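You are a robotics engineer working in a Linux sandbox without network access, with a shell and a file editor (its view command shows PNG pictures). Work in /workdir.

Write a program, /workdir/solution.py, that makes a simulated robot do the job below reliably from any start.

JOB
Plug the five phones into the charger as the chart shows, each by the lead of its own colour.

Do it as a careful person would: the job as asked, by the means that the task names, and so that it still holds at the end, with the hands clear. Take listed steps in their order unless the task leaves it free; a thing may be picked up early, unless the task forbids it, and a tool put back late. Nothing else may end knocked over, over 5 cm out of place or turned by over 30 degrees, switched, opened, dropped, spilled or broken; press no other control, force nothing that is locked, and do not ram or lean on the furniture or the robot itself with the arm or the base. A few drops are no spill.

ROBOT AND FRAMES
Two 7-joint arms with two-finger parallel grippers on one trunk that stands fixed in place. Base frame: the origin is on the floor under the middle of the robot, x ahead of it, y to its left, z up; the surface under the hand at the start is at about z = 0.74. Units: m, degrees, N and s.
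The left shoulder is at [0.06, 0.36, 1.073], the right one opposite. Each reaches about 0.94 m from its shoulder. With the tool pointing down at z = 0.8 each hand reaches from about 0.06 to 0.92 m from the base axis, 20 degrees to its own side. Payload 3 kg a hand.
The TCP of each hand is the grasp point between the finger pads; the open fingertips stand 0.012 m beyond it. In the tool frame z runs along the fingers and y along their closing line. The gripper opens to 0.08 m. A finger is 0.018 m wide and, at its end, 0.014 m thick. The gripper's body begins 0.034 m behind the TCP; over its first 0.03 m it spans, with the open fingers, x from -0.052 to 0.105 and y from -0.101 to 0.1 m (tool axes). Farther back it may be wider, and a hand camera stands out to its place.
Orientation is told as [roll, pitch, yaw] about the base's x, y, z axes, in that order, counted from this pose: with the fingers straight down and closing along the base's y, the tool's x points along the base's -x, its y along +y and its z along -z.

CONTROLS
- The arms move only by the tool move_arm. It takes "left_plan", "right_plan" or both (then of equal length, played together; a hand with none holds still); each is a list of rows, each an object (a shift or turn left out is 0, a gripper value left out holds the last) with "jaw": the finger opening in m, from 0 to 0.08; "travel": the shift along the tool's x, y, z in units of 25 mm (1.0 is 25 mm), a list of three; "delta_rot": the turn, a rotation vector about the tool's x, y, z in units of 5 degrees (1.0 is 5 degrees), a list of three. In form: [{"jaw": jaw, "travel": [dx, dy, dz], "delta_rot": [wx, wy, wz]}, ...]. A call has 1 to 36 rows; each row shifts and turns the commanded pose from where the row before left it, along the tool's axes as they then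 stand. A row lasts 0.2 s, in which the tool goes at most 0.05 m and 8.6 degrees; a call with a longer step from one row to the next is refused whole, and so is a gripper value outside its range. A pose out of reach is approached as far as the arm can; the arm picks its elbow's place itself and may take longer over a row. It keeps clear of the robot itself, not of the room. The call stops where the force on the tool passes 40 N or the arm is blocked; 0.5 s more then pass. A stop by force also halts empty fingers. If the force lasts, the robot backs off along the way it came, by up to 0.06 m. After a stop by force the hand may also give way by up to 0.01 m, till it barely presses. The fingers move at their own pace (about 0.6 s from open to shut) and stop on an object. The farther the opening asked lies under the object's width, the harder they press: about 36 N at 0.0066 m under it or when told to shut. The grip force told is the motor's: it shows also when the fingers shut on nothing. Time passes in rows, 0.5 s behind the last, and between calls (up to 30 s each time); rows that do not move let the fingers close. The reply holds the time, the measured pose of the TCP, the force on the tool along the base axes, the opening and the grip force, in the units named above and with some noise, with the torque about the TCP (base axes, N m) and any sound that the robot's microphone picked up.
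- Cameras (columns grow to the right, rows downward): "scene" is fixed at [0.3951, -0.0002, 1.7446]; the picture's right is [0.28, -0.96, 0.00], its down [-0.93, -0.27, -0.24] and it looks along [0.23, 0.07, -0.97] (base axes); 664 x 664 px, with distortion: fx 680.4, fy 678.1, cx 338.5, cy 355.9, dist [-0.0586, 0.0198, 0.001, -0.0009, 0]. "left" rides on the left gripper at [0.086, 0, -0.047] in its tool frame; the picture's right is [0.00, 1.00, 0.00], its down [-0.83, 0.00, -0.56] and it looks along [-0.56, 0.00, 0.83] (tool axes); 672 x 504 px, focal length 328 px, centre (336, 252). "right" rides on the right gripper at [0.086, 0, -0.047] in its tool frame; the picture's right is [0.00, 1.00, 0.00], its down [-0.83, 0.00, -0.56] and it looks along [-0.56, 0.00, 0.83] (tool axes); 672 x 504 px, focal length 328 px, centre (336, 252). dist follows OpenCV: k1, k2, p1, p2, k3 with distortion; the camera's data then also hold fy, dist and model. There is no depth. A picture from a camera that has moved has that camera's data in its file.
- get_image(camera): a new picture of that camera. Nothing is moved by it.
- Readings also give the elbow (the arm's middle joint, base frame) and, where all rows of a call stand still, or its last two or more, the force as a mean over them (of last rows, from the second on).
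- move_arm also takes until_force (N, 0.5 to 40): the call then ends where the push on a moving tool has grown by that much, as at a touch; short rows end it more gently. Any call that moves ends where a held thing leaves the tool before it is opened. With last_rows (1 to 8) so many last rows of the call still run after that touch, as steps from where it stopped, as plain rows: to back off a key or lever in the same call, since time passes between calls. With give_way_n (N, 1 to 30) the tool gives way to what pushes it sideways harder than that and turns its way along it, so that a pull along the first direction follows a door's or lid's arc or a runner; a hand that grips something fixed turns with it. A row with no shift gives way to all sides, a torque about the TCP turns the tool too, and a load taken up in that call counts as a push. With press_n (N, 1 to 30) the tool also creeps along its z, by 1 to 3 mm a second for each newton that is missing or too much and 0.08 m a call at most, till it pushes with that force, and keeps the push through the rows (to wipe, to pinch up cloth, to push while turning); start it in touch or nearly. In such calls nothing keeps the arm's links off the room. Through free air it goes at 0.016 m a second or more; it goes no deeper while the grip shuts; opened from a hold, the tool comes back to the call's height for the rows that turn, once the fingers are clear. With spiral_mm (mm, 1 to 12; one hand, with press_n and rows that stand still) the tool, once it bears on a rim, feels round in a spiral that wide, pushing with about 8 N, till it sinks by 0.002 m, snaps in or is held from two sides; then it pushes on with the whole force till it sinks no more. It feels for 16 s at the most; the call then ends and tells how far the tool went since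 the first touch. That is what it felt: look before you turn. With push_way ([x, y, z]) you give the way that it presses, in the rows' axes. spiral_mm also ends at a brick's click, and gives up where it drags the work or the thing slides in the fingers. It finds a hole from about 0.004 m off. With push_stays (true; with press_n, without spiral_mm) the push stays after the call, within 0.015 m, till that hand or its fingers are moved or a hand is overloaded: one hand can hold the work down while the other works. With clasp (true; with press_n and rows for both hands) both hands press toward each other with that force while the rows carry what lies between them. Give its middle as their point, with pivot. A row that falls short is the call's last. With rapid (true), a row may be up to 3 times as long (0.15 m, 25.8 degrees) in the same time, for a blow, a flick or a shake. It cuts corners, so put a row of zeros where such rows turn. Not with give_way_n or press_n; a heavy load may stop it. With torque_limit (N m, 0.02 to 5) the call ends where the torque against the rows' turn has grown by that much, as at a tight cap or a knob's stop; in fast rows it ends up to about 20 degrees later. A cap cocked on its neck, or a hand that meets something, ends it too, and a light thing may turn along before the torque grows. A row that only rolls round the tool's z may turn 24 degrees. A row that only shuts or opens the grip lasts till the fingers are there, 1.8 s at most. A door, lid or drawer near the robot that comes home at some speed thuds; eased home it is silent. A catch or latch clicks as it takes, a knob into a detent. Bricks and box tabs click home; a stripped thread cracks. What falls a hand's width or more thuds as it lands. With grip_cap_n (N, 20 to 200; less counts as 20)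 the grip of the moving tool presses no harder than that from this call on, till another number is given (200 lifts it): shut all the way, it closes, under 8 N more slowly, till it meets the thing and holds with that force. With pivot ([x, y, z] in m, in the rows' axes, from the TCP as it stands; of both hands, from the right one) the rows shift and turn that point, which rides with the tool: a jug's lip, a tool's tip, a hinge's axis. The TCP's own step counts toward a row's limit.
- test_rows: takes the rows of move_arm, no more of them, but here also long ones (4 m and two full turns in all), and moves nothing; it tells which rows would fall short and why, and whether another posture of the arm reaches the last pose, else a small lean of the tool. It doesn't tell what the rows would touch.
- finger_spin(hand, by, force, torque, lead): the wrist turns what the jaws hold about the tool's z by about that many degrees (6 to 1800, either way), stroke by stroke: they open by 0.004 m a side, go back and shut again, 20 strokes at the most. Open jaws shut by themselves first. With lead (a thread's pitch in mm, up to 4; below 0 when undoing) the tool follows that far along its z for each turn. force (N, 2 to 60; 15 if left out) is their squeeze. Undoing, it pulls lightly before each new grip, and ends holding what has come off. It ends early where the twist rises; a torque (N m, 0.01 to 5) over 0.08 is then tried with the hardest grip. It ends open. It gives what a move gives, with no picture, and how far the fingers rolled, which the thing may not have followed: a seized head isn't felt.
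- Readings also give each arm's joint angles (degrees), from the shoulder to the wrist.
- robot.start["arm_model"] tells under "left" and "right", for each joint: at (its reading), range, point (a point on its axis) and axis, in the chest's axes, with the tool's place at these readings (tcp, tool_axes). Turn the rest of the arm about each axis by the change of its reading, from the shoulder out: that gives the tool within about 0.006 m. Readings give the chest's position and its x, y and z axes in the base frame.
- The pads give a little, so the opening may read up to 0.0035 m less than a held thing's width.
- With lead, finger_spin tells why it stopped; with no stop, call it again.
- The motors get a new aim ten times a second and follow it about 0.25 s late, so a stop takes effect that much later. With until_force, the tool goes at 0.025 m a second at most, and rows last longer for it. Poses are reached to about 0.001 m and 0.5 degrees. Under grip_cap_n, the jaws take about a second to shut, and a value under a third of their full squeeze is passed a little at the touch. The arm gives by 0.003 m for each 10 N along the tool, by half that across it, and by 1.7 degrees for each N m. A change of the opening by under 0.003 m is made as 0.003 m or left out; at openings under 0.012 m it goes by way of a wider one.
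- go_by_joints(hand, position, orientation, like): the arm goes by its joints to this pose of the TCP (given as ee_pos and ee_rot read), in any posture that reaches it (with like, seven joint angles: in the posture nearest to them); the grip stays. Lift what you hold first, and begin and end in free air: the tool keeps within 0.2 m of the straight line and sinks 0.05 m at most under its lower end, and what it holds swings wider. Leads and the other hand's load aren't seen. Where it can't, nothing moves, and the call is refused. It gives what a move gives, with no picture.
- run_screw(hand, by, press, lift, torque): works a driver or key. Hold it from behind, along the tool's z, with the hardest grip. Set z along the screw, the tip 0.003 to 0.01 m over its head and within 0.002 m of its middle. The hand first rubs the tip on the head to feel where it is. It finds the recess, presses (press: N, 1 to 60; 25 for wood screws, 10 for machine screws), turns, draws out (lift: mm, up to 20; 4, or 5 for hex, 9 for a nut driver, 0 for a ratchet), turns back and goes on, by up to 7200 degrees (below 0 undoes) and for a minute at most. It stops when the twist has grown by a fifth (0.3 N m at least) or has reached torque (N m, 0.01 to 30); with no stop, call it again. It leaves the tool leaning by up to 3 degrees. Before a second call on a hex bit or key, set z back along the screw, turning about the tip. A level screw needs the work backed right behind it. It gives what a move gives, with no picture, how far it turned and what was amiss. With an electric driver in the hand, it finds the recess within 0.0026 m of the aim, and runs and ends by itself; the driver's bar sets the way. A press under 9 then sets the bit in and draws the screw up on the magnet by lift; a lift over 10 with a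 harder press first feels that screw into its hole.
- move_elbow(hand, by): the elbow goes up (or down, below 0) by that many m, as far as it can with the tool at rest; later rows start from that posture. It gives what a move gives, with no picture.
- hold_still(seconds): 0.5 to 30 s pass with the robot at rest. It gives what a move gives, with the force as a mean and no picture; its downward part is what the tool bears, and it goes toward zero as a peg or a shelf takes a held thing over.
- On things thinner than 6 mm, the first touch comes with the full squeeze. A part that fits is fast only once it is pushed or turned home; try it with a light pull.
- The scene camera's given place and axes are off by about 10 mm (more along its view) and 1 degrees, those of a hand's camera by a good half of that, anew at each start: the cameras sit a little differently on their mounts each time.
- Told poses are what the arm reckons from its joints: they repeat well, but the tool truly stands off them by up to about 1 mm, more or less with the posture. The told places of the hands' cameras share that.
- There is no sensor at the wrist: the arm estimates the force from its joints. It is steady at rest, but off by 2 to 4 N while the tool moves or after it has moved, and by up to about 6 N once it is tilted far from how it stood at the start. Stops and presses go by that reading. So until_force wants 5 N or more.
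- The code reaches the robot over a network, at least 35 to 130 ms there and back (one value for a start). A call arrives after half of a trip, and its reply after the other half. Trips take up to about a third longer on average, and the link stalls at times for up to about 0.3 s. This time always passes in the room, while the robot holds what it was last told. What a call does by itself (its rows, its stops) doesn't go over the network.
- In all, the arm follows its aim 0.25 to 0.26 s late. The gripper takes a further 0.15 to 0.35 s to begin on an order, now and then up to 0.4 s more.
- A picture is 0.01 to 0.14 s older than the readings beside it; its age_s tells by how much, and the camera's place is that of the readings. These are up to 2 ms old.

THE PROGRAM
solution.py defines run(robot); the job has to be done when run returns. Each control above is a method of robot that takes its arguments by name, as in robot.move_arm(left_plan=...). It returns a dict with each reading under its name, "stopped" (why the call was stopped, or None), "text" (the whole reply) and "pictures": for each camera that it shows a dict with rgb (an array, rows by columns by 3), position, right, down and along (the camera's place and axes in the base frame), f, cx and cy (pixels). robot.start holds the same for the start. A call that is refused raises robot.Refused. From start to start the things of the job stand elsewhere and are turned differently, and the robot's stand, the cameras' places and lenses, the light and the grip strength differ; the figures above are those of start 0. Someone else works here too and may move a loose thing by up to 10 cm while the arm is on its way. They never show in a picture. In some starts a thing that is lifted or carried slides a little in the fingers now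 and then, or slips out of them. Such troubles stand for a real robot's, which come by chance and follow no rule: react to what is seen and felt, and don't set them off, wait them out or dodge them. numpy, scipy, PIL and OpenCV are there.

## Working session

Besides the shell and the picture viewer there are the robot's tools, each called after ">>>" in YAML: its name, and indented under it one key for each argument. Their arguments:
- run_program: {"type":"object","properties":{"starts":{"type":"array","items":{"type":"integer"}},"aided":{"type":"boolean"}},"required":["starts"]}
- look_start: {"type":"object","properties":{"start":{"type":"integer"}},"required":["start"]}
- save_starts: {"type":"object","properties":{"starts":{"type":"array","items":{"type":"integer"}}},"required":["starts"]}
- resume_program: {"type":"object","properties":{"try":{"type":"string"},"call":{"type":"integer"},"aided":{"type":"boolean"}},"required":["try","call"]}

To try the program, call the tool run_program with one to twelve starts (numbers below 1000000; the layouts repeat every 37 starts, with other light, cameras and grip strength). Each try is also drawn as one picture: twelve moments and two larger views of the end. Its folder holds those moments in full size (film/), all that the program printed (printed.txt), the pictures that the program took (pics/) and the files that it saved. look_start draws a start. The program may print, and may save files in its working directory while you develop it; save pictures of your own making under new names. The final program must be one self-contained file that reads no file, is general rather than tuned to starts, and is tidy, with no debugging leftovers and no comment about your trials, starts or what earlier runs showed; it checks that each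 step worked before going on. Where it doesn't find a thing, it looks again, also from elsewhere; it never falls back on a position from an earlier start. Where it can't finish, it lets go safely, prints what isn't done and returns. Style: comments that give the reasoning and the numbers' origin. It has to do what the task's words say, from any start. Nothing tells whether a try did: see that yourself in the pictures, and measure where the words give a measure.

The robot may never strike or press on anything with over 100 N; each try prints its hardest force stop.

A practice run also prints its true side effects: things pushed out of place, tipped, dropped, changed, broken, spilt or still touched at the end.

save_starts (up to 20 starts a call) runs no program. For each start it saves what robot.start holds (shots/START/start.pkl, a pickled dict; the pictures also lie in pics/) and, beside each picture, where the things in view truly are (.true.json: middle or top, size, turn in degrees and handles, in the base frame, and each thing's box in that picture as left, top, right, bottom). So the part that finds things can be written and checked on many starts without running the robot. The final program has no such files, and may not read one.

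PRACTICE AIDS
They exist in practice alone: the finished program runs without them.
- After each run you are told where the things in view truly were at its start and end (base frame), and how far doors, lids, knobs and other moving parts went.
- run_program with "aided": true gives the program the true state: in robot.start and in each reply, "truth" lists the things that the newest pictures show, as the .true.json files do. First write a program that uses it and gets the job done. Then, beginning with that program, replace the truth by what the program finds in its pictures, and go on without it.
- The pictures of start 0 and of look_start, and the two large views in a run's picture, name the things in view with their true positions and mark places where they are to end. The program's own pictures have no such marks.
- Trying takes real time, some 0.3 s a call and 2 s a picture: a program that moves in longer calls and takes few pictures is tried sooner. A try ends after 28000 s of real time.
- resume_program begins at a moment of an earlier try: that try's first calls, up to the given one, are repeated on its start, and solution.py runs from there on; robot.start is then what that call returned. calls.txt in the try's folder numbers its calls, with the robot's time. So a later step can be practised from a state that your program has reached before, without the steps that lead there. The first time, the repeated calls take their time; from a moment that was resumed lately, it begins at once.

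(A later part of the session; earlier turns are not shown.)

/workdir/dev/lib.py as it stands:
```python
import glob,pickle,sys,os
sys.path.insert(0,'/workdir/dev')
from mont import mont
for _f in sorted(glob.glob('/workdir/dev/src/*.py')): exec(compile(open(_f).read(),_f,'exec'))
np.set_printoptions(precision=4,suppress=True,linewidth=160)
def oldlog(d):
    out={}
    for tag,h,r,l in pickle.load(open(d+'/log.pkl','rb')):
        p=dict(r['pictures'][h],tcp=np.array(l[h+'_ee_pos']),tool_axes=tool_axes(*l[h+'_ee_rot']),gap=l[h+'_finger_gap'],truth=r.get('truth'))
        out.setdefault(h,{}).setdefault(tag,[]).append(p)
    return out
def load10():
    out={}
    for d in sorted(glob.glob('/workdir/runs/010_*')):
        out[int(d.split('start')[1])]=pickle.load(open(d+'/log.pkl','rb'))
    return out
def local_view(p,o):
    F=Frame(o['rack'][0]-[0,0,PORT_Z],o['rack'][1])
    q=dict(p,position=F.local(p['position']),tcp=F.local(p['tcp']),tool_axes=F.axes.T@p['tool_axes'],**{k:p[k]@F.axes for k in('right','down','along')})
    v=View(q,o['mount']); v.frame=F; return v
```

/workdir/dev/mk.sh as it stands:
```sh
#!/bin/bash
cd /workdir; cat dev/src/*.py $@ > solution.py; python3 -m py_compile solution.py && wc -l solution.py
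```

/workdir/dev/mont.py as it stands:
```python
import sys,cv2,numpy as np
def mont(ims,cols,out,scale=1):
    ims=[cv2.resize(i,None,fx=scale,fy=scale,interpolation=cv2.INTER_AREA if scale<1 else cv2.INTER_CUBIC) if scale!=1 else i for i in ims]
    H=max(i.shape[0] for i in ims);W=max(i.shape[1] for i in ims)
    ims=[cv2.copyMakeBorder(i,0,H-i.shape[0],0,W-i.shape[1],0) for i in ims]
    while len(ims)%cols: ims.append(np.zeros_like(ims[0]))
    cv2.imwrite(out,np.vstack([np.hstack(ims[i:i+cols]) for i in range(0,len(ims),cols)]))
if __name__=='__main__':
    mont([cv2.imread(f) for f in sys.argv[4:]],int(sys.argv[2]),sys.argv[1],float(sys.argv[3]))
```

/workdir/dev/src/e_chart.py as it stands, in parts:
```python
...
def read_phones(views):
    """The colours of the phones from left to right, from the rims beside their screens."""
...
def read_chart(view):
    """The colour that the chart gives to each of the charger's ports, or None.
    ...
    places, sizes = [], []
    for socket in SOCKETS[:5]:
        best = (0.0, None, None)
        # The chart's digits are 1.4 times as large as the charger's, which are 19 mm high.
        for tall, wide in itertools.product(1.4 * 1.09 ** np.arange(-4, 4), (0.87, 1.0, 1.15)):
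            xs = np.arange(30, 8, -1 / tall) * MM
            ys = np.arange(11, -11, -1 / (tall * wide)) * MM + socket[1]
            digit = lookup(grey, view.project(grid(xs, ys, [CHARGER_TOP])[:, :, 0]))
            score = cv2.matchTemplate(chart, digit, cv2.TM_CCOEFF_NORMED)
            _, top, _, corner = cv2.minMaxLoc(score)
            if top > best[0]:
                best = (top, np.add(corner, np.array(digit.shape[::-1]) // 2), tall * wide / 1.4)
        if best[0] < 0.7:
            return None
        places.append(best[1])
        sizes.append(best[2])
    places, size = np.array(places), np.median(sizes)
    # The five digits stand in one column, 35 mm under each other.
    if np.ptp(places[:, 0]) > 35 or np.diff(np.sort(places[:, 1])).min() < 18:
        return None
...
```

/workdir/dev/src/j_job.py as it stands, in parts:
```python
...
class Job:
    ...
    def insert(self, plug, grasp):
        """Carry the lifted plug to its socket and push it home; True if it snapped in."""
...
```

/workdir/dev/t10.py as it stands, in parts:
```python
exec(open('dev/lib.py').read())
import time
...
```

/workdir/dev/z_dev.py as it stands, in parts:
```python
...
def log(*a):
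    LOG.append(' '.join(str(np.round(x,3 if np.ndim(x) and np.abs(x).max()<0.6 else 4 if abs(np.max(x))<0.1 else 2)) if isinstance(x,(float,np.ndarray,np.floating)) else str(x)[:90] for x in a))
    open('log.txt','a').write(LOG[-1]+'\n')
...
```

View /workdir/v/a.png

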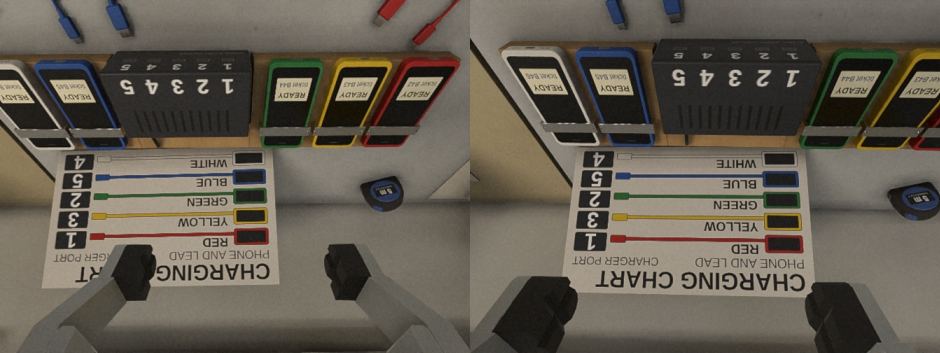

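```bash
cd /workdir; python3 - <<'E'
p='dev/src/e_chart.py'; s=open(p).read()
s=s.replace('''            score = cv2.matchTemplate(chart, digit, cv2.TM_CCOEFF_NORMED)
''','''            score = cv2.matchTemplate(chart, digit, cv2.TM_CCOEFF_NORMED)
            # A blank patch correlates with anything, so it has to have contrast as well.
            score *= cv2.matchTemplate(chart, digit, cv2.TM_CCOEFF) > 0.2 * digit.size * digit.var()
''')
open(p,'w').write(s)
exec(open('dev/lib.py').read())
D=load10()
print({str(read_chart(local_view(o['chart'],o))) for s in D for o in D[s].values()},{str(read_phones([local_view(o['chart'],o) for o in D[s].values()])) for s in D})
E
dev/mk.sh dev/z_dev.py
```

```text
{"['red', 'green', 'yellow', 'white', 'blue']"} {"['red', 'yellow', 'green', 'blue', 'white']"}
1123 solution.py
```

>>> run_program:
  starts: [0,2,3]
  aided: true

```text
start 0: the program ran to its end; ended at 871 s after 420 calls; force stops 0; side effects: none; picture: runs/012_start0/film.png
truly, at the start (base frame, m): red charging lead middle [0.638, 0.331, 0.742]; red small plug middle [0.77, 0.3, 0.744], turned -117.0 degrees; red large plug middle [0.741, 0.242, 0.744], turned -117.0 degrees; yellow charging lead middle [0.477, 0.034, 0.741]; yellow small plug middle [0.601, 0.089, 0.744], turned -80.0 degrees; yellow large plug middle [0.613, 0.026, 0.744], turned -80.0 degrees; green charging lead middle [0.567, 0.058, 0.744]; green small plug middle [0.698, 0.086, 0.744], turned -94.0 degrees; green large plug middle [0.694, 0.022, 0.744], turned -94.0 degrees; blue charging lead middle [0.625, -0.126, 0.742]; blue small plug middle [0.76, -0.138, 0.744], turned -81.0 degrees; blue large plug middle [0.751, -0.074, 0.744], turned -81.0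 degrees; white charging lead middle [0.591, -0.25, 0.742]; white small plug middle [0.722, -0.284, 0.744], turned -91.0 degrees; white large plug middle [0.724, -0.22, 0.744], turned -91.0 degrees; phone body middle [0.577, -0.518, 0.748], turned -90.0 degrees
truly, at the end (base frame, m): red charging lead middle [0.66, 0.182, 0.756]; red small plug middle [0.776, 0.307, 0.774], turned -89.0 degrees; red large plug middle [0.776, 0.055, 0.774], turned -93.0 degrees; yellow charging lead middle [0.656, 0.109, 0.758]; yellow small plug middle [0.776, 0.223, 0.774], turned -88.0 degrees; yellow large plug middle [0.776, -0.005, 0.774], turned -94.0 degrees; green charging lead middle [0.649, 0.078, 0.756]; green small plug middle [0.776, 0.139, 0.774], turned -89.0 degrees; green large plug middle [0.776, 0.025, 0.774], turned -90.0 degrees; blue charging lead middle [0.648, -0.121, 0.755]; blue small plug middle [0.776, -0.151, 0.774], turned -90.0 degrees; blue large plug middle [0.776, -0.066, 0.774], turned -89.0 degrees; white charging lead middle [0.652, -0.132, 0.757]; white small plug middle [0.776, -0.234, 0.774], turned -92.0 degrees; white large plug middle [0.776, -0.035, 0.774], turned -92.0 degrees; phone body middle [0.577, -0.518, 0.748], turned -90.0 degrees
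truly, parts that move: brown box right front ear turns from 90 (shut) to 0 (open) degrees: -0 at the start, -0 to -0 on the way, -0 at the end
All five phones are plugged in as the chart shows.
moves 18 {'white large': 4, 'blue large': 2, 'red small': 2, 'green small': 3, 'blue small': 2}

start 2: the program ran to its end; ended at 1062 s after 511 calls; force stops 0; side effects: none; picture: runs/012_start2/film.png
truly, at the start (base frame, m): red charging lead middle [0.544, 0.215, 0.742]; red small plug middle [0.679, 0.215, 0.744], turned -103.0 degrees; red large plug middle [0.665, 0.153, 0.744], turned -103.0 degrees; yellow charging lead middle [0.494, 0.013, 0.742]; yellow small plug middle [0.629, 0.004, 0.744], turned -107.0 degrees; yellow large plug middle [0.61, -0.057, 0.744], turned -107.0 degrees; green charging lead middle [0.578, 0.038, 0.742]; green small plug middle [0.704, -0.017, 0.744], turned -127.0 degrees; green large plug middle [0.661, -0.065, 0.744], turned -119.0 degrees; blue charging lead middle [0.614, -0.116, 0.742]; blue small plug middle [0.717, -0.201, 0.744], turned -119.0 degrees; blue large plug middle [0.748, -0.145, 0.744], turned -119.0 degrees; white charging lead middle [0.59, -0.338, 0.742]; white small plug middle [0.719, -0.38, 0.744], turned -94.0 degrees; white large plug middle [0.725, -0.316, 0.744], turned -94.0 degrees; phone body middle [0.577, -0.618, 0.748], turned -90.0 degrees
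truly, at the end (base frame, m): red charging lead middle [0.66, 0.082, 0.757]; red small plug middle [0.776, 0.207, 0.774], turned -90.0 degrees; red large plug middle [0.776, -0.045, 0.774], turned -91.0 degrees; yellow charging lead middle [0.657, 0.007, 0.756]; yellow small plug middle [0.776, 0.123, 0.774], turned -90.0 degrees; yellow large plug middle [0.776, -0.106, 0.774], turned -90.0 degrees; green charging lead middle [0.648, -0.01, 0.754]; green small plug middle [0.776, 0.039, 0.774], turned -90.0 degrees; green large plug middle [0.775, -0.077, 0.774], turned -85.0 degrees; blue charging lead middle [0.654, -0.217, 0.76]; blue small plug middle [0.776, -0.251, 0.774], turned 90.0 degrees; blue large plug middle [0.776, -0.166, 0.774], turned 91.0 degrees; white charging lead middle [0.653, -0.234, 0.757]; white small plug middle [0.776, -0.335, 0.774], turned -90.0 degrees; white large plug middle [0.776, -0.135, 0.774], turned -92.0 degrees; brown box right front ear middle [0.563, 0.532, 0.741], turned to -0.0 degrees (shut 90.0, open 0.0)
truly, parts that move: brown box right front ear turns from 90 (shut) to 0 (open) degrees: -0 at the start, -0 to -0 on the way, -0 at the end; brown box right side turns from 90 (shut) to 0 (open) degrees: 0 at the start, 0 to 0 on the way, 0 at the end
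All five phones are plugged in as the chart shows.
moves 21 {'red large': 2, 'green large': 2, 'yellow large': 2, 'blue large': 7, 'red small': 3}

start 3: the program ran to its end; ended at 1063 s after 517 calls; force stops 0; side effects: none; picture: runs/012_start3/film.png
truly, at the start (base frame, m): red charging lead middle [0.483, 0.321, 0.742]; red small plug middle [0.617, 0.301, 0.744], turned -112.0 degrees; red large plug middle [0.594, 0.242, 0.744], turned -112.0 degrees; yellow charging lead middle [0.456, 0.147, 0.742]; yellow small plug middle [0.582, 0.199, 0.744], turned -81.0 degrees; yellow large plug middle [0.592, 0.136, 0.744], turned -81.0 degrees; green charging lead middle [0.523, 0.052, 0.742]; green small plug middle [0.658, 0.049, 0.744], turned -105.0 degrees; green large plug middle [0.642, -0.013, 0.744], turned -105.0 degrees; blue charging lead middle [0.454, -0.114, 0.742]; blue small plug middle [0.588, -0.101, 0.744], turned -71.0 degrees; blue large plug middle [0.567, -0.041, 0.744], turned -71.0 degrees; white charging lead middle [0.533, -0.203, 0.742]; white small plug middle [0.656, -0.262, 0.744], turned -102.0 degrees; white large plug middle [0.669, -0.199, 0.744], turned -102.0 degrees; boxed battery middle [0.599, 0.51, 0.748], turned -90.0 degrees
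truly, at the end (base frame, m): red charging lead middle [0.56, 0.182, 0.758]; red small plug middle [0.676, 0.307, 0.774], turned -90.0 degrees; red large plug middle [0.676, 0.055, 0.774], turned -92.0 degrees; yellow charging lead middle [0.558, 0.103, 0.756]; yellow small plug middle [0.676, 0.223, 0.774], turned -90.0 degrees; yellow large plug middle [0.676, -0.006, 0.774], turned -87.0 degrees; green charging lead middle [0.549, 0.088, 0.753]; green small plug middle [0.676, 0.139, 0.774], turned -90.0 degrees; green large plug middle [0.676, 0.024, 0.774], turned -88.0 degrees; blue charging lead middle [0.548, -0.122, 0.756]; blue small plug middle [0.676, -0.151, 0.774], turned -90.0 degrees; blue large plug middle [0.676, -0.066, 0.774], turned -90.0 degrees; white charging lead middle [0.552, -0.134, 0.758]; white small plug middle [0.676, -0.235, 0.774], turned -90.0 degrees; white large plug middle [0.676, -0.036, 0.775], turned -87.0 degrees; phone body middle [0.477, -0.518, 0.748], turned -90.0 degrees
All five phones are plugged in as the chart shows.
moves 21 {'green large': 5, 'yellow large': 3, 'blue large': 5, 'green small': 2}
```

```bash
cd /workdir; cat runs/012_start0/log.txt | cut -c1-150
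```

```text
== survey 0 [] t 76
red large [-0.046  0.25 ] -27.75 left True 0.0
  near large [-0.047  0.25 ] -27.75 0.96 pitch 15
  grasp True [-0.051  0.252] -10 0.017 0.0
  down [-0.0582 -0.0018 -0.8456] None
  gap 0.0161
  before [-12.2418  -0.2048  -0.0456] 0.0161
  pushed [ 0.86 -0.09  0.15] 0.0161 True [0.0, -8.1, 0.2]
== survey 1 [0] t 115
white small [-0.065 -0.279] 0.5 right True 0.0
  near small [-0.065 -0.278] 0.0 0.9 pitch 15
  grasp True [-0.07  -0.278] -10 0.013 0.0
  down [-0.29  0.7   0.38] None
  gap 0.0117
  before [-9.845  -0.1972 -0.015 ] 0.0117
  pushed [ 0.25 -0.1   1.28] 0.0117 True [0.2, -7.7, 0.3]
== survey 2 [0, 9] t 159
green large [-0.094  0.028] -4.5 left True 0.0
  near large [-0.094  0.028] -3.75 0.95 pitch 10
  grasp True [-0.099  0.028] -10 0.017 0.0
  down [-0.64  0.11  0.85] None
  gap 0.0161
  before [-12.32  -0.2   -0.35] 0.0161
  pushed [0.18 0.01 1.65] 0.0161 True [-0.2, -7.0, -0.1]
== survey 3 [0, 1, 9] t 202
yellow large [-0.175  0.031] 10.75 right True 0.0
  near large [-0.175  0.032] 10.75 0.97 pitch 15
  grasp True [-0.18   0.031] -10 0.017 0.0
  down [-0.019  0.161 -0.015] None
  gap 0.0161
  before [-12.0875  -0.0979  -0.415 ] 0.0161
  pushed [-2.99 -0.3   0.88] 0.0161 False [-0.3, -8.3, 1.8]
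  before [-11.9874  -0.4979  -0.015 ] 0.0161
  pushed [ 0.71 -0.8   1.58] 0.0161 True [0.2, -6.3, 2.4]
== survey 4 [0, 1, 2, 9] t 257
white large [-0.063 -0.213] -10.0 right True 0.0
  near large [-0.062 -0.214] -11.5 0.86 pitch 15
  grasp False [-0.088 -0.209] -10 0.004 0.0
  down [-0.503  0.054  0.485] None
  gap 0.0025
  put down at [-0.091 -0.185] 0.0
== survey 5 [0, 1, 2, 9] t 288
white large [-0.064 -0.186] 0.38 right True 0.0
  near large [-0.064 -0.185] 0.5 0.9 pitch 15
  grasp True [-0.069 -0.185] -10 0.017 0.0
  down [-0.378 -0.037  0.485] None
  gap 0.0159
  before [-16.08   0.8   -2.02] 0.0159
  pushed [-9.48 -6.3  -3.82] 0.0159 False [-0.4, -9.7, -1.9]
  before [-15.78   0.6   -0.92] 0.0159
  pushed [-15.58   1.5    3.08] 0.0159 False [3.3, -9.3, 0.9]
  put down at [-0.07  -0.215] 0.0
== survey 6 [0, 1, 2, 9] t 365
red small [-0.013  0.303] 28.07 left False 0.0
  near small [-0.014  0.303] 27.75 0.93 pitch 15
  grasp False [-0.036  0.291] -10 0.004 0.0
  down [-0.53 -0.39 -0.65] None
  gap 0.0018
  put down at [-0.089  0.295] 1.5
== survey 7 [0, 1, 2, 9] t 397
red small [-0.066  0.306] 36.25 left True 0.0
  near small [-0.066  0.307] 36.25 0.96 pitch 15
  grasp True [-0.07   0.304] -10 0.013 0.0
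  down [0.393 0.094 0.154] None
  gap 0.0122
  before [-10.86   0.5   -0.05] 0.0122
  pushed [ 0.64 -0.79  0.65] 0.012 True [0.6, -7.8, 0.1]
== survey 8 [0, 1, 2, 5, 9] t 436
blue small [-0.026 -0.132] 9.25 right False 0.0
  near small [-0.027 -0.132] 9.25 0.96 pitch 10
  grasp False [-0.051 -0.136] -10 0.004 0.0
  down [-0.244  0.365 -0.115] None
  gap 0.0023
  put down at [-0.09 -0.14] 0.0
== survey 9 [0, 1, 2, 5, 9] t 471
blue small [-0.064 -0.14 ] 6.25 right True 0.0
  near small [-0.064 -0.14 ] 6.25 0.97 pitch 15
  grasp True [-0.069 -0.14 ] -10 0.013 0.0
  down [0.454 0.146 0.385] None
  gap 0.0117
  before [-10.36  -0.2   -0.32] 0.0117
  pushed [ 1.14 -0.1   1.08] 0.0117 True [0.5, -7.5, 0.3]
== survey 10 [0, 1, 2, 5, 8, 9] t 510
green small [-0.088  0.093] -11.12 left False 33.75
  near small [-0.088  0.093] -11.5 0.85 pitch 15
  grasp False [-0.159  0.105] -10 0.004 31.5
  down [ 0.321 -0.199  0.154] None
  gap 0.0021
  put down at [-0.137  0.142] 9.0
== survey 11 [0, 1, 2, 5, 8, 9] t 541
green small [-0.07   0.157] 22.25 left False 0.0
  near small [-0.07   0.158] 20.75 0.96 pitch 15
  grasp False [-0.08   0.154] -16 0.013 0.0
  down [-0.281 -0.175 -0.174] None
  gap 0.0122
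  put down at [-0.105  0.16 ] 0.0
== survey 12 [0, 1, 2, 5, 8, 9] t 572
green small [-0.093  0.16 ] 11.5 left True 0.0
  near small [-0.094  0.16 ] 11.0 0.95 pitch 15
  grasp True [-0.099  0.159] -10 0.013 0.0
  down [ 0.251  0.309 -0.346] None
  gap 0.012
  before [-10.116    0.0984  -0.6456] 0.012
  pushed [ 0.38 -0.79  1.35] 0.012 True [0.3, -7.1, 0.0]
== survey 13 [0, 1, 2, 5, 7, 8, 9] t 612
yellow small [-0.185  0.119] 49.5 left True 6.75
  near small [-0.186  0.119] 49.25 0.96 pitch 15
  grasp True [-0.189  0.116] -10 0.013 6.75
  down [-0.369  0.244  0.254] None
  gap 0.012
  before [-10.39  -0.8    0.15] 0.012
  pushed [-3.29  0.3   1.45] 0.012 False [-1.3, -9.7, 0.0]
  before [-10.09  -0.5    0.25] 0.012
  pushed [ 0.61 -0.09  3.25] 0.012 True [0.0, -7.8, -0.2]
== survey 14 [0, 1, 2, 5, 6, 7, 8, 9] t 681
white large [-0.058 -0.215] -13.38 right False 4.5
  near large [-0.058 -0.215] -13.75 0.88 pitch 15
  grasp False [-0.083 -0.209] -10 0.004 0.0
  down [ 0.209 -0.165 -0.015] None
  gap 0.0023
  put down at [-0.106 -0.2  ] 1.5
== survey 15 [0, 1, 2, 5, 6, 7, 8, 9] t 715
white large [-0.079 -0.198] -0.5 right True 0.0
  near large [-0.078 -0.198] -0.75 0.91 pitch 15
  grasp True [-0.083 -0.198] -10 0.017 0.0
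  down [-0.252  0.51  -0.515] None
  gap 0.0161
  before [-11.68   0.2   -0.62] 0.0161
  pushed [-3.58  0.9  -0.22] 0.0161 False [-1.3, -8.9, 0.0]
  before [-12.38   0.6   -0.62] 0.0161
  pushed [0.92 0.3  0.68] 0.0161 True [0.1, -7.5, 0.3]
== survey 16 [0, 1, 2, 3, 5, 6, 7, 8, 9] t 776
blue large [-0.037 -0.069] 7.75 right False 0.0
  near large [-0.037 -0.069] 7.75 0.96 pitch 5
  grasp False [-0.046 -0.071] -16 0.017 0.0
  down [ 0.121 -0.385 -0.443] None
  gap 0.0161
  put down at [-0.075 -0.08 ] 0.0
== survey 17 [0, 1, 2, 3, 5, 6, 7, 8, 9] t 806
blue large [-0.065 -0.08 ] -0.75 right True 0.0
  near large [-0.065 -0.08 ] -0.75 0.97 pitch 10
  grasp True [-0.07 -0.08] -10 0.017 0.0
  down [0.077 0.029 0.185] None
  gap 0.0161
  before [-15.58   0.9   -1.52] 0.0161
  pushed [-8.38 -1.6   3.08] 0.0161 False [3.0, -10.0, -2.4]
  before [-11.48  -0.4   -0.72] 0.0161
  pushed [1.22 0.   0.78] 0.0161 True [-0.3, -7.6, 0.9]
== survey 18 [0, 1, 2, 3, 4, 5, 6, 7, 8, 9] t 865
```

```bash
cd /workdir; python3 dev/mont.py v/a.png 3 0.62 runs/012_start0/map*.png
```

```text
(no output)
```

View /workdir/v/a.png

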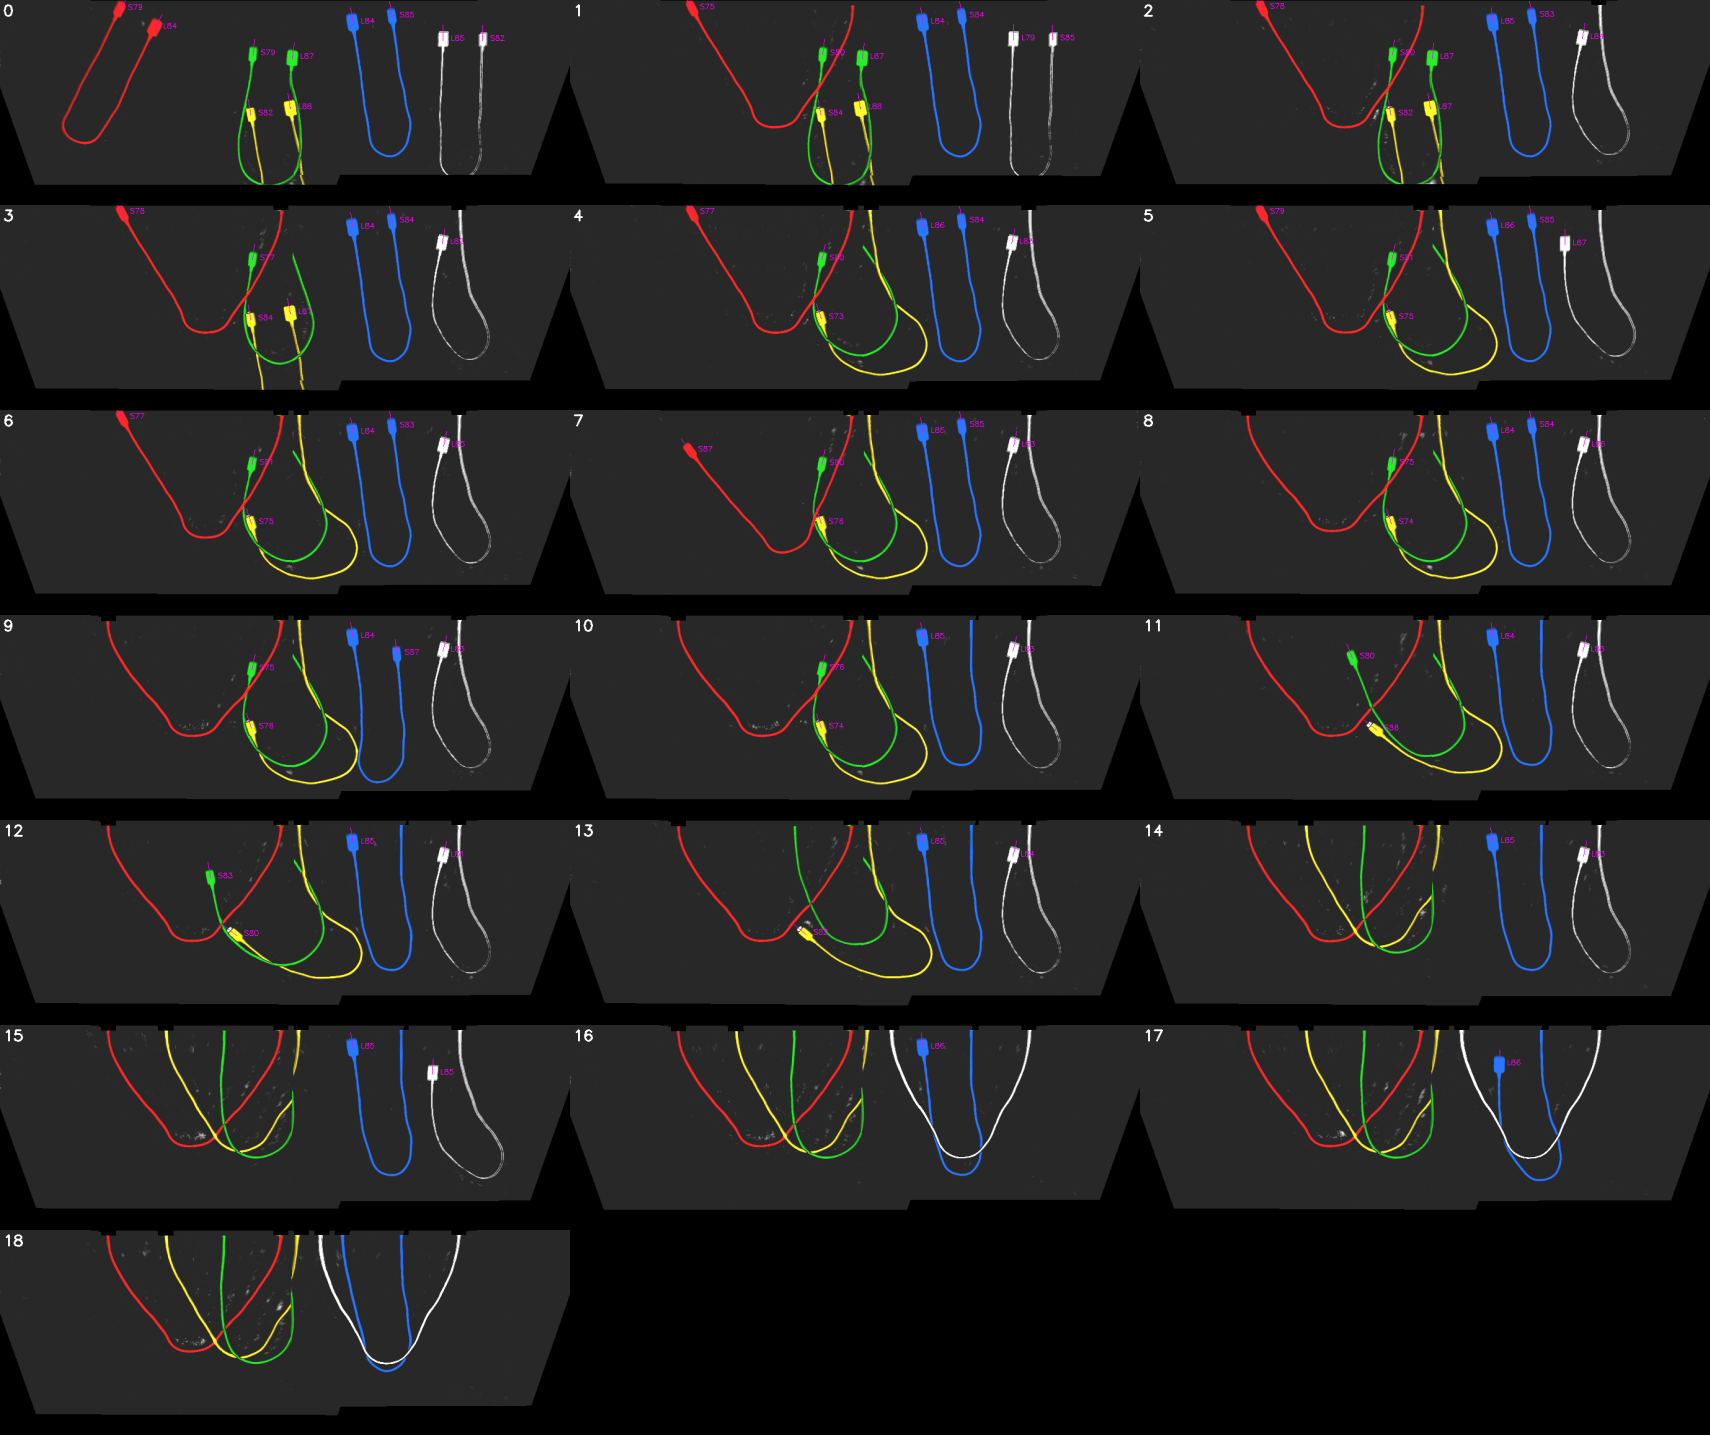

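```bash
cd /workdir; cat > dev/lg.py <<'E'
import sys,re
# compact log: one line per move
def lines(d):
    out=[];cur=''
    for l in open(d+'/log.txt'):
        l=l.strip()
        l=re.sub(r'-?\d+\.\d{3,}',lambda m:m.group(0) if abs(float(m.group(0)))<0.05 and 'down [' not in l and 'before' not in l and 'pushed' not in l else ('%.3f'%float(m.group(0)) if ('[' in l and not l.startswith(('down','before','pushed','home'))) else m.group(0) if 0.0105<float(m.group(0))<0.03 else '%.1f'%float(m.group(0))),l)
        l=re.sub(r'\s+',' ',l).replace('[ ','[').replace(' ]',']')
        if l.startswith('== survey'): out.append(cur); cur='#'+l.split()[2]+' '
        elif l.startswith('down') and l.endswith('None'): continue
        elif l.startswith('near'): cur+='| near %s %s '%(l.split()[1][0],l.split()[-3])
        elif l.startswith('grasp'): w=l.split(); cur+='| %s p%s w%s c%s '%(w[1][0],w[-3],w[-2][2:],w[-1])
        else: cur+='| '+l+' '
    return out+[cur]
if __name__=='__main__':
    for d in sys.argv[1:]:
        print(d); print('\n'.join(lines(d)))
E
python3 dev/lg.py runs/012_start2 runs/012_start3; ls -la --time-style=full-iso runs/012_start{0,2,3}/{map00.png,log.txt}; head -c 600 runs/012_start0/calls.txt
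```

```text
runs/012_start2

#0 | white large [-0.064 -0.21] -3.0 right True 0.0 | near l 0.85 | T p-10 w017 c0.0 | gap 0.016 | before [-12.76 0.61 -0.09] 0.016 | pushed [0.94 -0.09 1.11] 0.016 True [-0.1, -8.0, 0.3] 
#1 | white small [-0.066 -0.272] -36.0 right True 0.0 | near s 0.9 | T p-10 w013 c0.0 | gap 0.012 | before [-9.92 0.31 -0.29] 0.012 | pushed [0.98 -0.49 1.01] 0.012 True [0.2, -7.4, 0.0] 
#2 | green small [-0.082 0.091] -37.5 left True 0.0 | near s 0.95 | T p-10 w013 c0.0 | gap 0.012 | before [-10.55 0.76 -0.16] 0.012 | pushed [0.95 0.08 0.44] 0.012 True [0.7, -7.1, -0.3] 
#3 | red small [-0.107 0.321] -13.6 left True 0.0 | near s 0.96 | T p-10 w013 c0.0 | gap 0.012 | before [-10.37 0.66 -0.66] 0.012 | pushed [-2.17 0.48 4.84] 0.012 False [-0.5, -9.4, -0.3] | before [-10.26 0.36 -0.26] 0.012 | pushed [2.14 -0.51 -9.36] 0.012 False [1.1, -8.2, -0.6] | put down at [-0.115 0.295] 0.0 
#4 | yellow small [-0.157 0.111] -18.5 left True 0.0 | near s 0.96 | T p-10 w013 c0.0 | gap 0.0118 | before [-10.2 -0.0 -0.4] 0.0118 | pushed [0.29 0.08 0.94] 0.0118 True [1.2, -7.7, -0.2] 
#5 | red small [-0.111 0.294] -18.5 left True 0.0 | near s 0.98 | T p-10 w013 c0.0 | gap 0.012 | before [-10.47 0.66 0.64] 0.012 | pushed [-3.46 0.38 -1.86] 0.012 False [-1.4, -9.2, 0.7] | before [-10.47 0.56 -0.56] 0.012 | pushed [-2.67 1.08 0.14] 0.012 False [-1.4, -8.6, -0.6] | put down at [-0.115 0.325] 0.0 
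#6 | red small [-0.109 0.325] -9.25 left True 0.0 | near s 0.96 | T p-10 w013 c0.0 | gap 0.0118 | before [-10.7 0.1 -0.1] 0.0118 | pushed [0.34 -0.02 1.14] 0.0118 True [0.1, -7.7, 0.0] 
#7 | blue large [-0.039 -0.037] -27.75 right False 0.0 | near l 0.85 | F p-10 w004 c0.0 | gap 0.0023 | put down at [-0.121 -0.081] 4.5 
#8 | blue small [-0.075 -0.111] -19.25 right True 0.0 | near s 0.99 | T p-16 w013 c0.0 | gap 0.012 | before [-9.74 0.31 0.08] 0.012 | pushed [0.86 0.01 0.68] 0.012 True [0.1, -13.8, -0.1] 
#9 | blue large [-0.047 -0.064] 57.5 right False 0.0 | near l 0.96 | F p-16 w004 c0.0 | gap 0.0022 | put down at [-0.103 -0.094] -4.5 
#10 | yellow large [-0.174 0.05] -47.75 right False 94.5 | near l 0.96 | F p-10 w017 c90.0 | gap 0.0157 | put down at [-0.19 0.025] 0.0 
#11 | yellow large [-0.179 0.02] -56.25 right True 0.0 | near l 0.95 | T p-10 w017 c0.0 | gap 0.016 | before [-12.9 -0.1 -0.5] 0.016 | pushed [-2.5 0.0 0.0] 0.016 False [-0.9, -8.7, -1.0] | before [-12.66 -0.19 0.21] 0.016 | pushed [1.84 -0.49 0.71] 0.016 True [0.2, -7.7, -0.1] 
#12 | green large [-0.116 0.024] -40.5 right False 63.0 | near l 0.94 | F p-10 w004 c85.5 | gap 0.0026 | put down at [-0.166 -0.005] 0.0 
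#13 | green large [-0.138 -0.019] -40.5 right True 0.0 | near l 0.96 | T p-10 w017 c0.0 | gap 0.016 | before [-1.1e+01 7.0e-03 -4.9e-01] 0.016 | pushed [-1.57 -0.39 1.31] 0.016 False [-0.1, -7.1, 0.0] | before [-12.17 -0.29 -0.29] 0.016 | pushed [2.33 -0.39 1.01] 0.016 True [-0.3, -7.3, -0.3] 
#14 | red large [-0.112 0.247] -15.0 right True 0.0 | near l 0.97 | T p-10 w017 c0.0 | gap 0.016 | before [-11.98 -0.09 0.81] 0.016 | pushed [-3.68 -0.89 5.41] 0.016 False [1.4, -9.2, -0.3] | before [-12.28 -0.09 0.31] 0.016 | pushed [7.62 -2.19 4.41] 0.016 False [-3.5, -5.8, 0.3] | put down at [-0.145 0.25] 0.0 
#15 | red large [-0.131 0.225] -24.0 right True 0.0 | near l 0.97 | T p-10 w017 c0.0 | gap 0.016 | before [-11.78 -0.49 0.51] 0.016 | pushed [1.32 -0.39 -0.19] 0.016 True [-0.1, -8.5, -0.2] 
#16 | blue large [-0.064 -0.072] 48.0 right False 0.0 | near l 0.98 | F p-10 w004 c0.0 | gap 0.002 | put down at [-0.106 -0.095] -1.5 
#17 | blue large [-0.078 -0.062] 58.5 right False 0.0 | near l 0.96 | F p-16 w004 c0.0 | gap 0.0022 | put down at [-0.106 -0.095] 0.0 
#18 | blue large [-0.086 -0.073] 56.25 right False 0.0 | near l 0.97 | F p-16 w017 c0.0 | gap 0.0157 | put down at [-0.075 -0.095] 0.0 
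#19 | blue large [-0.056 -0.092] 28.5 right True 0.0 | near l 0.98 | T p-10 w017 c0.0 | gap 0.016 | before [-16.45 -0.29 -1.09] 0.016 | pushed [-8.75 -3.89 2.81] 0.016 False [0.0, -7.6, -1.5] | before [-14.85 -0.59 -2.09] 0.016 | pushed [-9.35 -4.59 0.41] 0.016 False [1.2, -9.6, -2.2] | put down at [-0.085 -0.11] 0.0 
#20 | blue large [-0.068 -0.105] 29.0 right True 0.0 | near l 0.98 | T p-10 w017 c0.0 | gap 0.016 | before [-15.65 0.81 -1.49] 0.016 | pushed [-8.95 -0.49 -3.39] 0.016 False [1.6, -10.1, -1.6] | before [-11.35 0.11 0.21] 0.016 | pushed [0.45 0.01 1.31] 0.016 True [-0.7, -7.5, 0.2] 
#21 
runs/012_start3

#0 | white large [-0.019 -0.193] -12.25 right True 0.0 | near l 0.84 | T p-10 w017 c0.0 | gap 0.0162 | before [-11.92 -0.41 0.46] 0.0162 | pushed [-1.22 -0.79 1.06] 0.0162 True [0.3, -8.4, -0.1] 
#1 | white small [-0.031 -0.254] -24.0 right True 0.0 | near s 0.91 | T p-10 w013 c0.0 | gap 0.0122 | before [-10.28 -0.4 -0.54] 0.0122 | pushed [0.12 -0.69 -0.14] 0.0122 True [0.0, -8.2, 0.0] 
#2 | red small [-0.069 0.308] -21.5 left True 0.0 | near s 0.96 | T p-10 w013 c0.0 | gap 0.0122 | before [-10.82 0.09 0.31] 0.0122 | pushed [0.18 -0.9 0.81] 0.0122 True [0.4, -7.9, 0.1] 
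#3 | yellow large [-0.097 0.141] 8.5 left True 0.0 | near l 0.95 | T p-10 w017 c0.0 | gap 0.0162 | before [-11.8 -0.0 -0.5] 0.0162 | pushed [0.33 -0.71 0.71] 0.0162 True [0.3, -6.4, -0.9] 
#4 | blue small [-0.099 -0.097] 19.25 right True 0.0 | near s 0.96 | T p-10 w013 c0.0 | gap 0.0122 | before [-9.98 0.2 0.36] 0.0122 | pushed [-0.48 -0.49 1.16] 0.0122 True [-0.7, -7.8, 0.2] 
#5 | yellow small [-0.104 0.203] 31.0 left True 0.0 | near s 0.96 | T p-10 w013 c0.0 | gap 0.0119 | before [-10.05 -0.11 -0.49] 0.0119 | pushed [-4.05 -1.01 0.31] 0.0119 False [-1.1, -8.9, 0.9] | before [-10.3 -0.0 -0.1] 0.0119 | pushed [-0.15 -0.8 1.01] 0.0119 True [0.1, -7.7, -0.3] 
#6 | green small [-0.017 0.05] -22.25 left False 0.0 | near s 0.96 | F p-16 w004 c0.0 | gap 0.0022 | put down at [-0.108 0.07] 0.0 
#7 | green small [-0.063 0.067] -15.25 left True 0.0 | near s 0.96 | T p-10 w013 c0.0 | gap 0.0122 | before [-9.98 0.19 -0.09] 0.0122 | pushed [0.4 -0.5 0.2] 0.0122 True [0.5, -8.3, -0.1] 
#8 | green large [-0.049 -0.005] -21.5 left False 0.0 | near s 0.84 | F p-10 w004 c99.0 | gap 0.0043 | put down at [-0.113 0.07] 1.5 | not plugged yellow large 
#9 | blue large [-0.12 -0.036] 17.75 right False 0.0 | near l 0.96 | F p-10 w004 c4.5 | gap 0.0025 | put down at [-0.151 -0.005] 1.5 
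#10 | blue large [-0.122 0.009] 32.25 right True 0.0 | near l 0.95 | T p-10 w017 c0.0 | gap 0.0162 | before [-16.59 0.19 -1.34] 0.0162 | pushed [-10.08 -3.6 1.06] 0.0162 False [3.4, -10.5, -3.9] | before [-17.58 -0.91 -1.84] 0.0162 | pushed [-9.38 -2.7 -0.74] 0.0162 False [0.4, -8.8, -1.1] | put down at [-0.145 0.025] 0.0 
#11 | blue large [-0.132 0.028] 34.0 right True 0.0 | near l 0.97 | T p-10 w017 c0.0 | gap 0.0162 | before [-16.79 0.29 -2.04] 0.0162 | pushed [-9.6 -2.3 -0.0] 0.0162 False [1.8, -9.9, -6.1] | before [-17.89 0.79 -1.24] 0.0162 | pushed [-9.78 -6.8 -4.54] 0.0162 False [0.5, -8.7, -0.3] | put down at [-0.16 0.01] 0.0 
#12 | blue large [-0.145 0.014] 39.25 right True 0.0 | near l 0.98 | T p-10 w017 c0.0 | gap 0.0162 | before [-17.19 0.29 -1.64] 0.0162 | pushed [-5.88 -1. 3.76] 0.0162 False [-2.4, -3.2, 5.0] | before [-17.29 0.39 -0.84] 0.0162 | pushed [-9.58 -3. -3.24] 0.0162 False [-0.8, -8.6, -0.2] | put down at [-0.13 -0.005] 0.0 
#13 | blue large [-0.116 -0.] 23.0 right True 0.0 | near l 0.98 | T p-10 w017 c0.0 | gap 0.0162 | before [-15.68 -0.51 -1.64] 0.0162 | pushed [-0.68 -0.29 0.66] 0.0162 True [2.0, -9.5, -1.4] 
#14 | yellow large [-0.026 0.065] -3.0 left False 0.0 | near l 0.95 | F p-10 w004 c0.0 | gap 0.0022 | put down at [-0.091 0.1] 1.5 
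#15 | yellow large [-0.065 0.101] 3.25 left True 0.0 | near l 0.94 | T p-10 w017 c0.0 | gap 0.0162 | before [-15.97 -0.82 -0.89] 0.0162 | pushed [-4.17 -1.21 -0.39] 0.0162 False [-1.3, -10.4, 1.6] | before [-12.07 0.38 -0.39] 0.0162 | pushed [0.63 -0.81 0.41] 0.0162 True [0.5, -8.1, -0.3] 
#16 | green large [-0.071 0.039] -33.5 left False 0.0 | near l 0.95 | F p-10 w004 c0.0 | gap 0.0022 | put down at [-0.091 0.07] 0.0 
#17 | green large [-0.068 0.059] -25.71 left True 0.0 | near l 0.96 | T p-10 w017 c0.0 | gap 0.0162 | before [-12.29 0.78 -0.19] 0.0162 | pushed [-3.79 -0.51 2.21] 0.0162 False [-0.9, -8.7, -0.1] | before [-12.5 -0.2 -0.1] 0.0162 | pushed [-4.79 -0.41 6.61] 0.0162 False [0.6, -7.9, -1.4] | put down at [-0.085 0.085] 0.0 
#18 | green large [-0.077 0.082] 3.6 left True 0.0 | near l 0.95 | T p-10 w017 c0.0 | gap 0.0162 | before [-12.29 0.68 0.51] 0.0162 | pushed [-3.59 -0.81 2.31] 0.0162 False [-0.7, -8.5, 0.1] | before [-11.79 -0.32 0.21] 0.0162 | pushed [-3.19 -0.81 5.61] 0.0162 False [0.0, -9.1, -0.2] | put down at [-0.07 0.055] 0.0 
#19 | green large [-0.063 0.055] -8.5 left True 0.0 | near l 0.95 | T p-10 w017 c0.0 | gap 0.0162 | before [-11.69 -0.32 0.81] 0.0162 | pushed [0.61 -0.71 1.11] 0.0162 True [-0.2, -8.4, -0.4] 
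#20 | red large [-0.093 0.248] -19.25 left True 0.0 | near l 0.96 | T p-10 w017 c0.0 | gap 0.0162 | before [-1.2e+01 8.5e-02 5.0e-03] 0.0162 | pushed [-2.21 -0.71 1.21] 0.0162 False [1.4, -7.4, -0.9] | before [-1.3e+01 1.8e-01 1.0e-02] 0.0162 | pushed [0.39 -0.61 1.01] 0.0162 True [0.6, -8.2, -0.8] 
#21 
-rw-r--r-- 1 agent agent  5896 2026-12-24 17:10:06.693445052 +0000 runs/012_start0/log.txt
-rw-r--r-- 1 agent agent 41918 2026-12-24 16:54:49.729316687 +0000 runs/012_start0/map00.png
-rw-r--r-- 1 agent agent  7185 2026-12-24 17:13:09.888657717 +0000 runs/012_start2/log.txt
-rw-r--r-- 1 agent agent 37840 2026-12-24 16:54:45.580953084 +0000 runs/012_start2/map00.png
-rw-r--r-- 1 agent agent  7541 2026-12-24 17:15:04.192661895 +0000 runs/012_start3/log.txt
-rw-r--r-- 1 agent agent 40383 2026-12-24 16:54:49.084617484 +0000 runs/012_start3/map00.png
1 1.8 s move_arm
2 3.8 s move_arm
3 6.5 s move_arm
4 6.6 s get_image
5 8.6 s move_arm
6 8.7 s get_image
7 11.3 s move_arm
8 11.4 s get_image
9 14.0 s move_arm
10 16.7 s move_arm
11 16.8 s get_image
12 18.6 s move_arm
13 18.7 s get_image
14 21.4 s move_arm
15 21.5 s get_image
16 24.9 s move_arm
17 30.6 s move_arm
18 30.7 s get_image
19 32.6 s move_arm
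20 32.7 s get_image
21 34.3 s move_arm
22 34.4 s get_image
23 36.1 s move_arm
24 36.2 s get_image
25 37.6 s move_arm
26 37.7 s get_image
27 41.8 s move_arm
28 45.8 s move_arm
29 45.9 s get_image
30 47.7 s move_arm
31 47.8 s get_image
32 49.5 s mov
```

```bash
cd /workdir; python3 - <<'E'
import cv2,sys
sys.path.insert(0,'dev')
from mont import mont
ims=[cv2.imread('runs/012_start3/map%02d.png'%i)[:,200:720] for i in (7,8,9,10,14,16)]+[cv2.imread('runs/012_start2/map%02d.png'%i)[:,250:770] for i in (7,8,9,10,12,16,17,19,21)]
mont(ims,3,'v/a.png',0.85)
E
```

```text
(no output)
```

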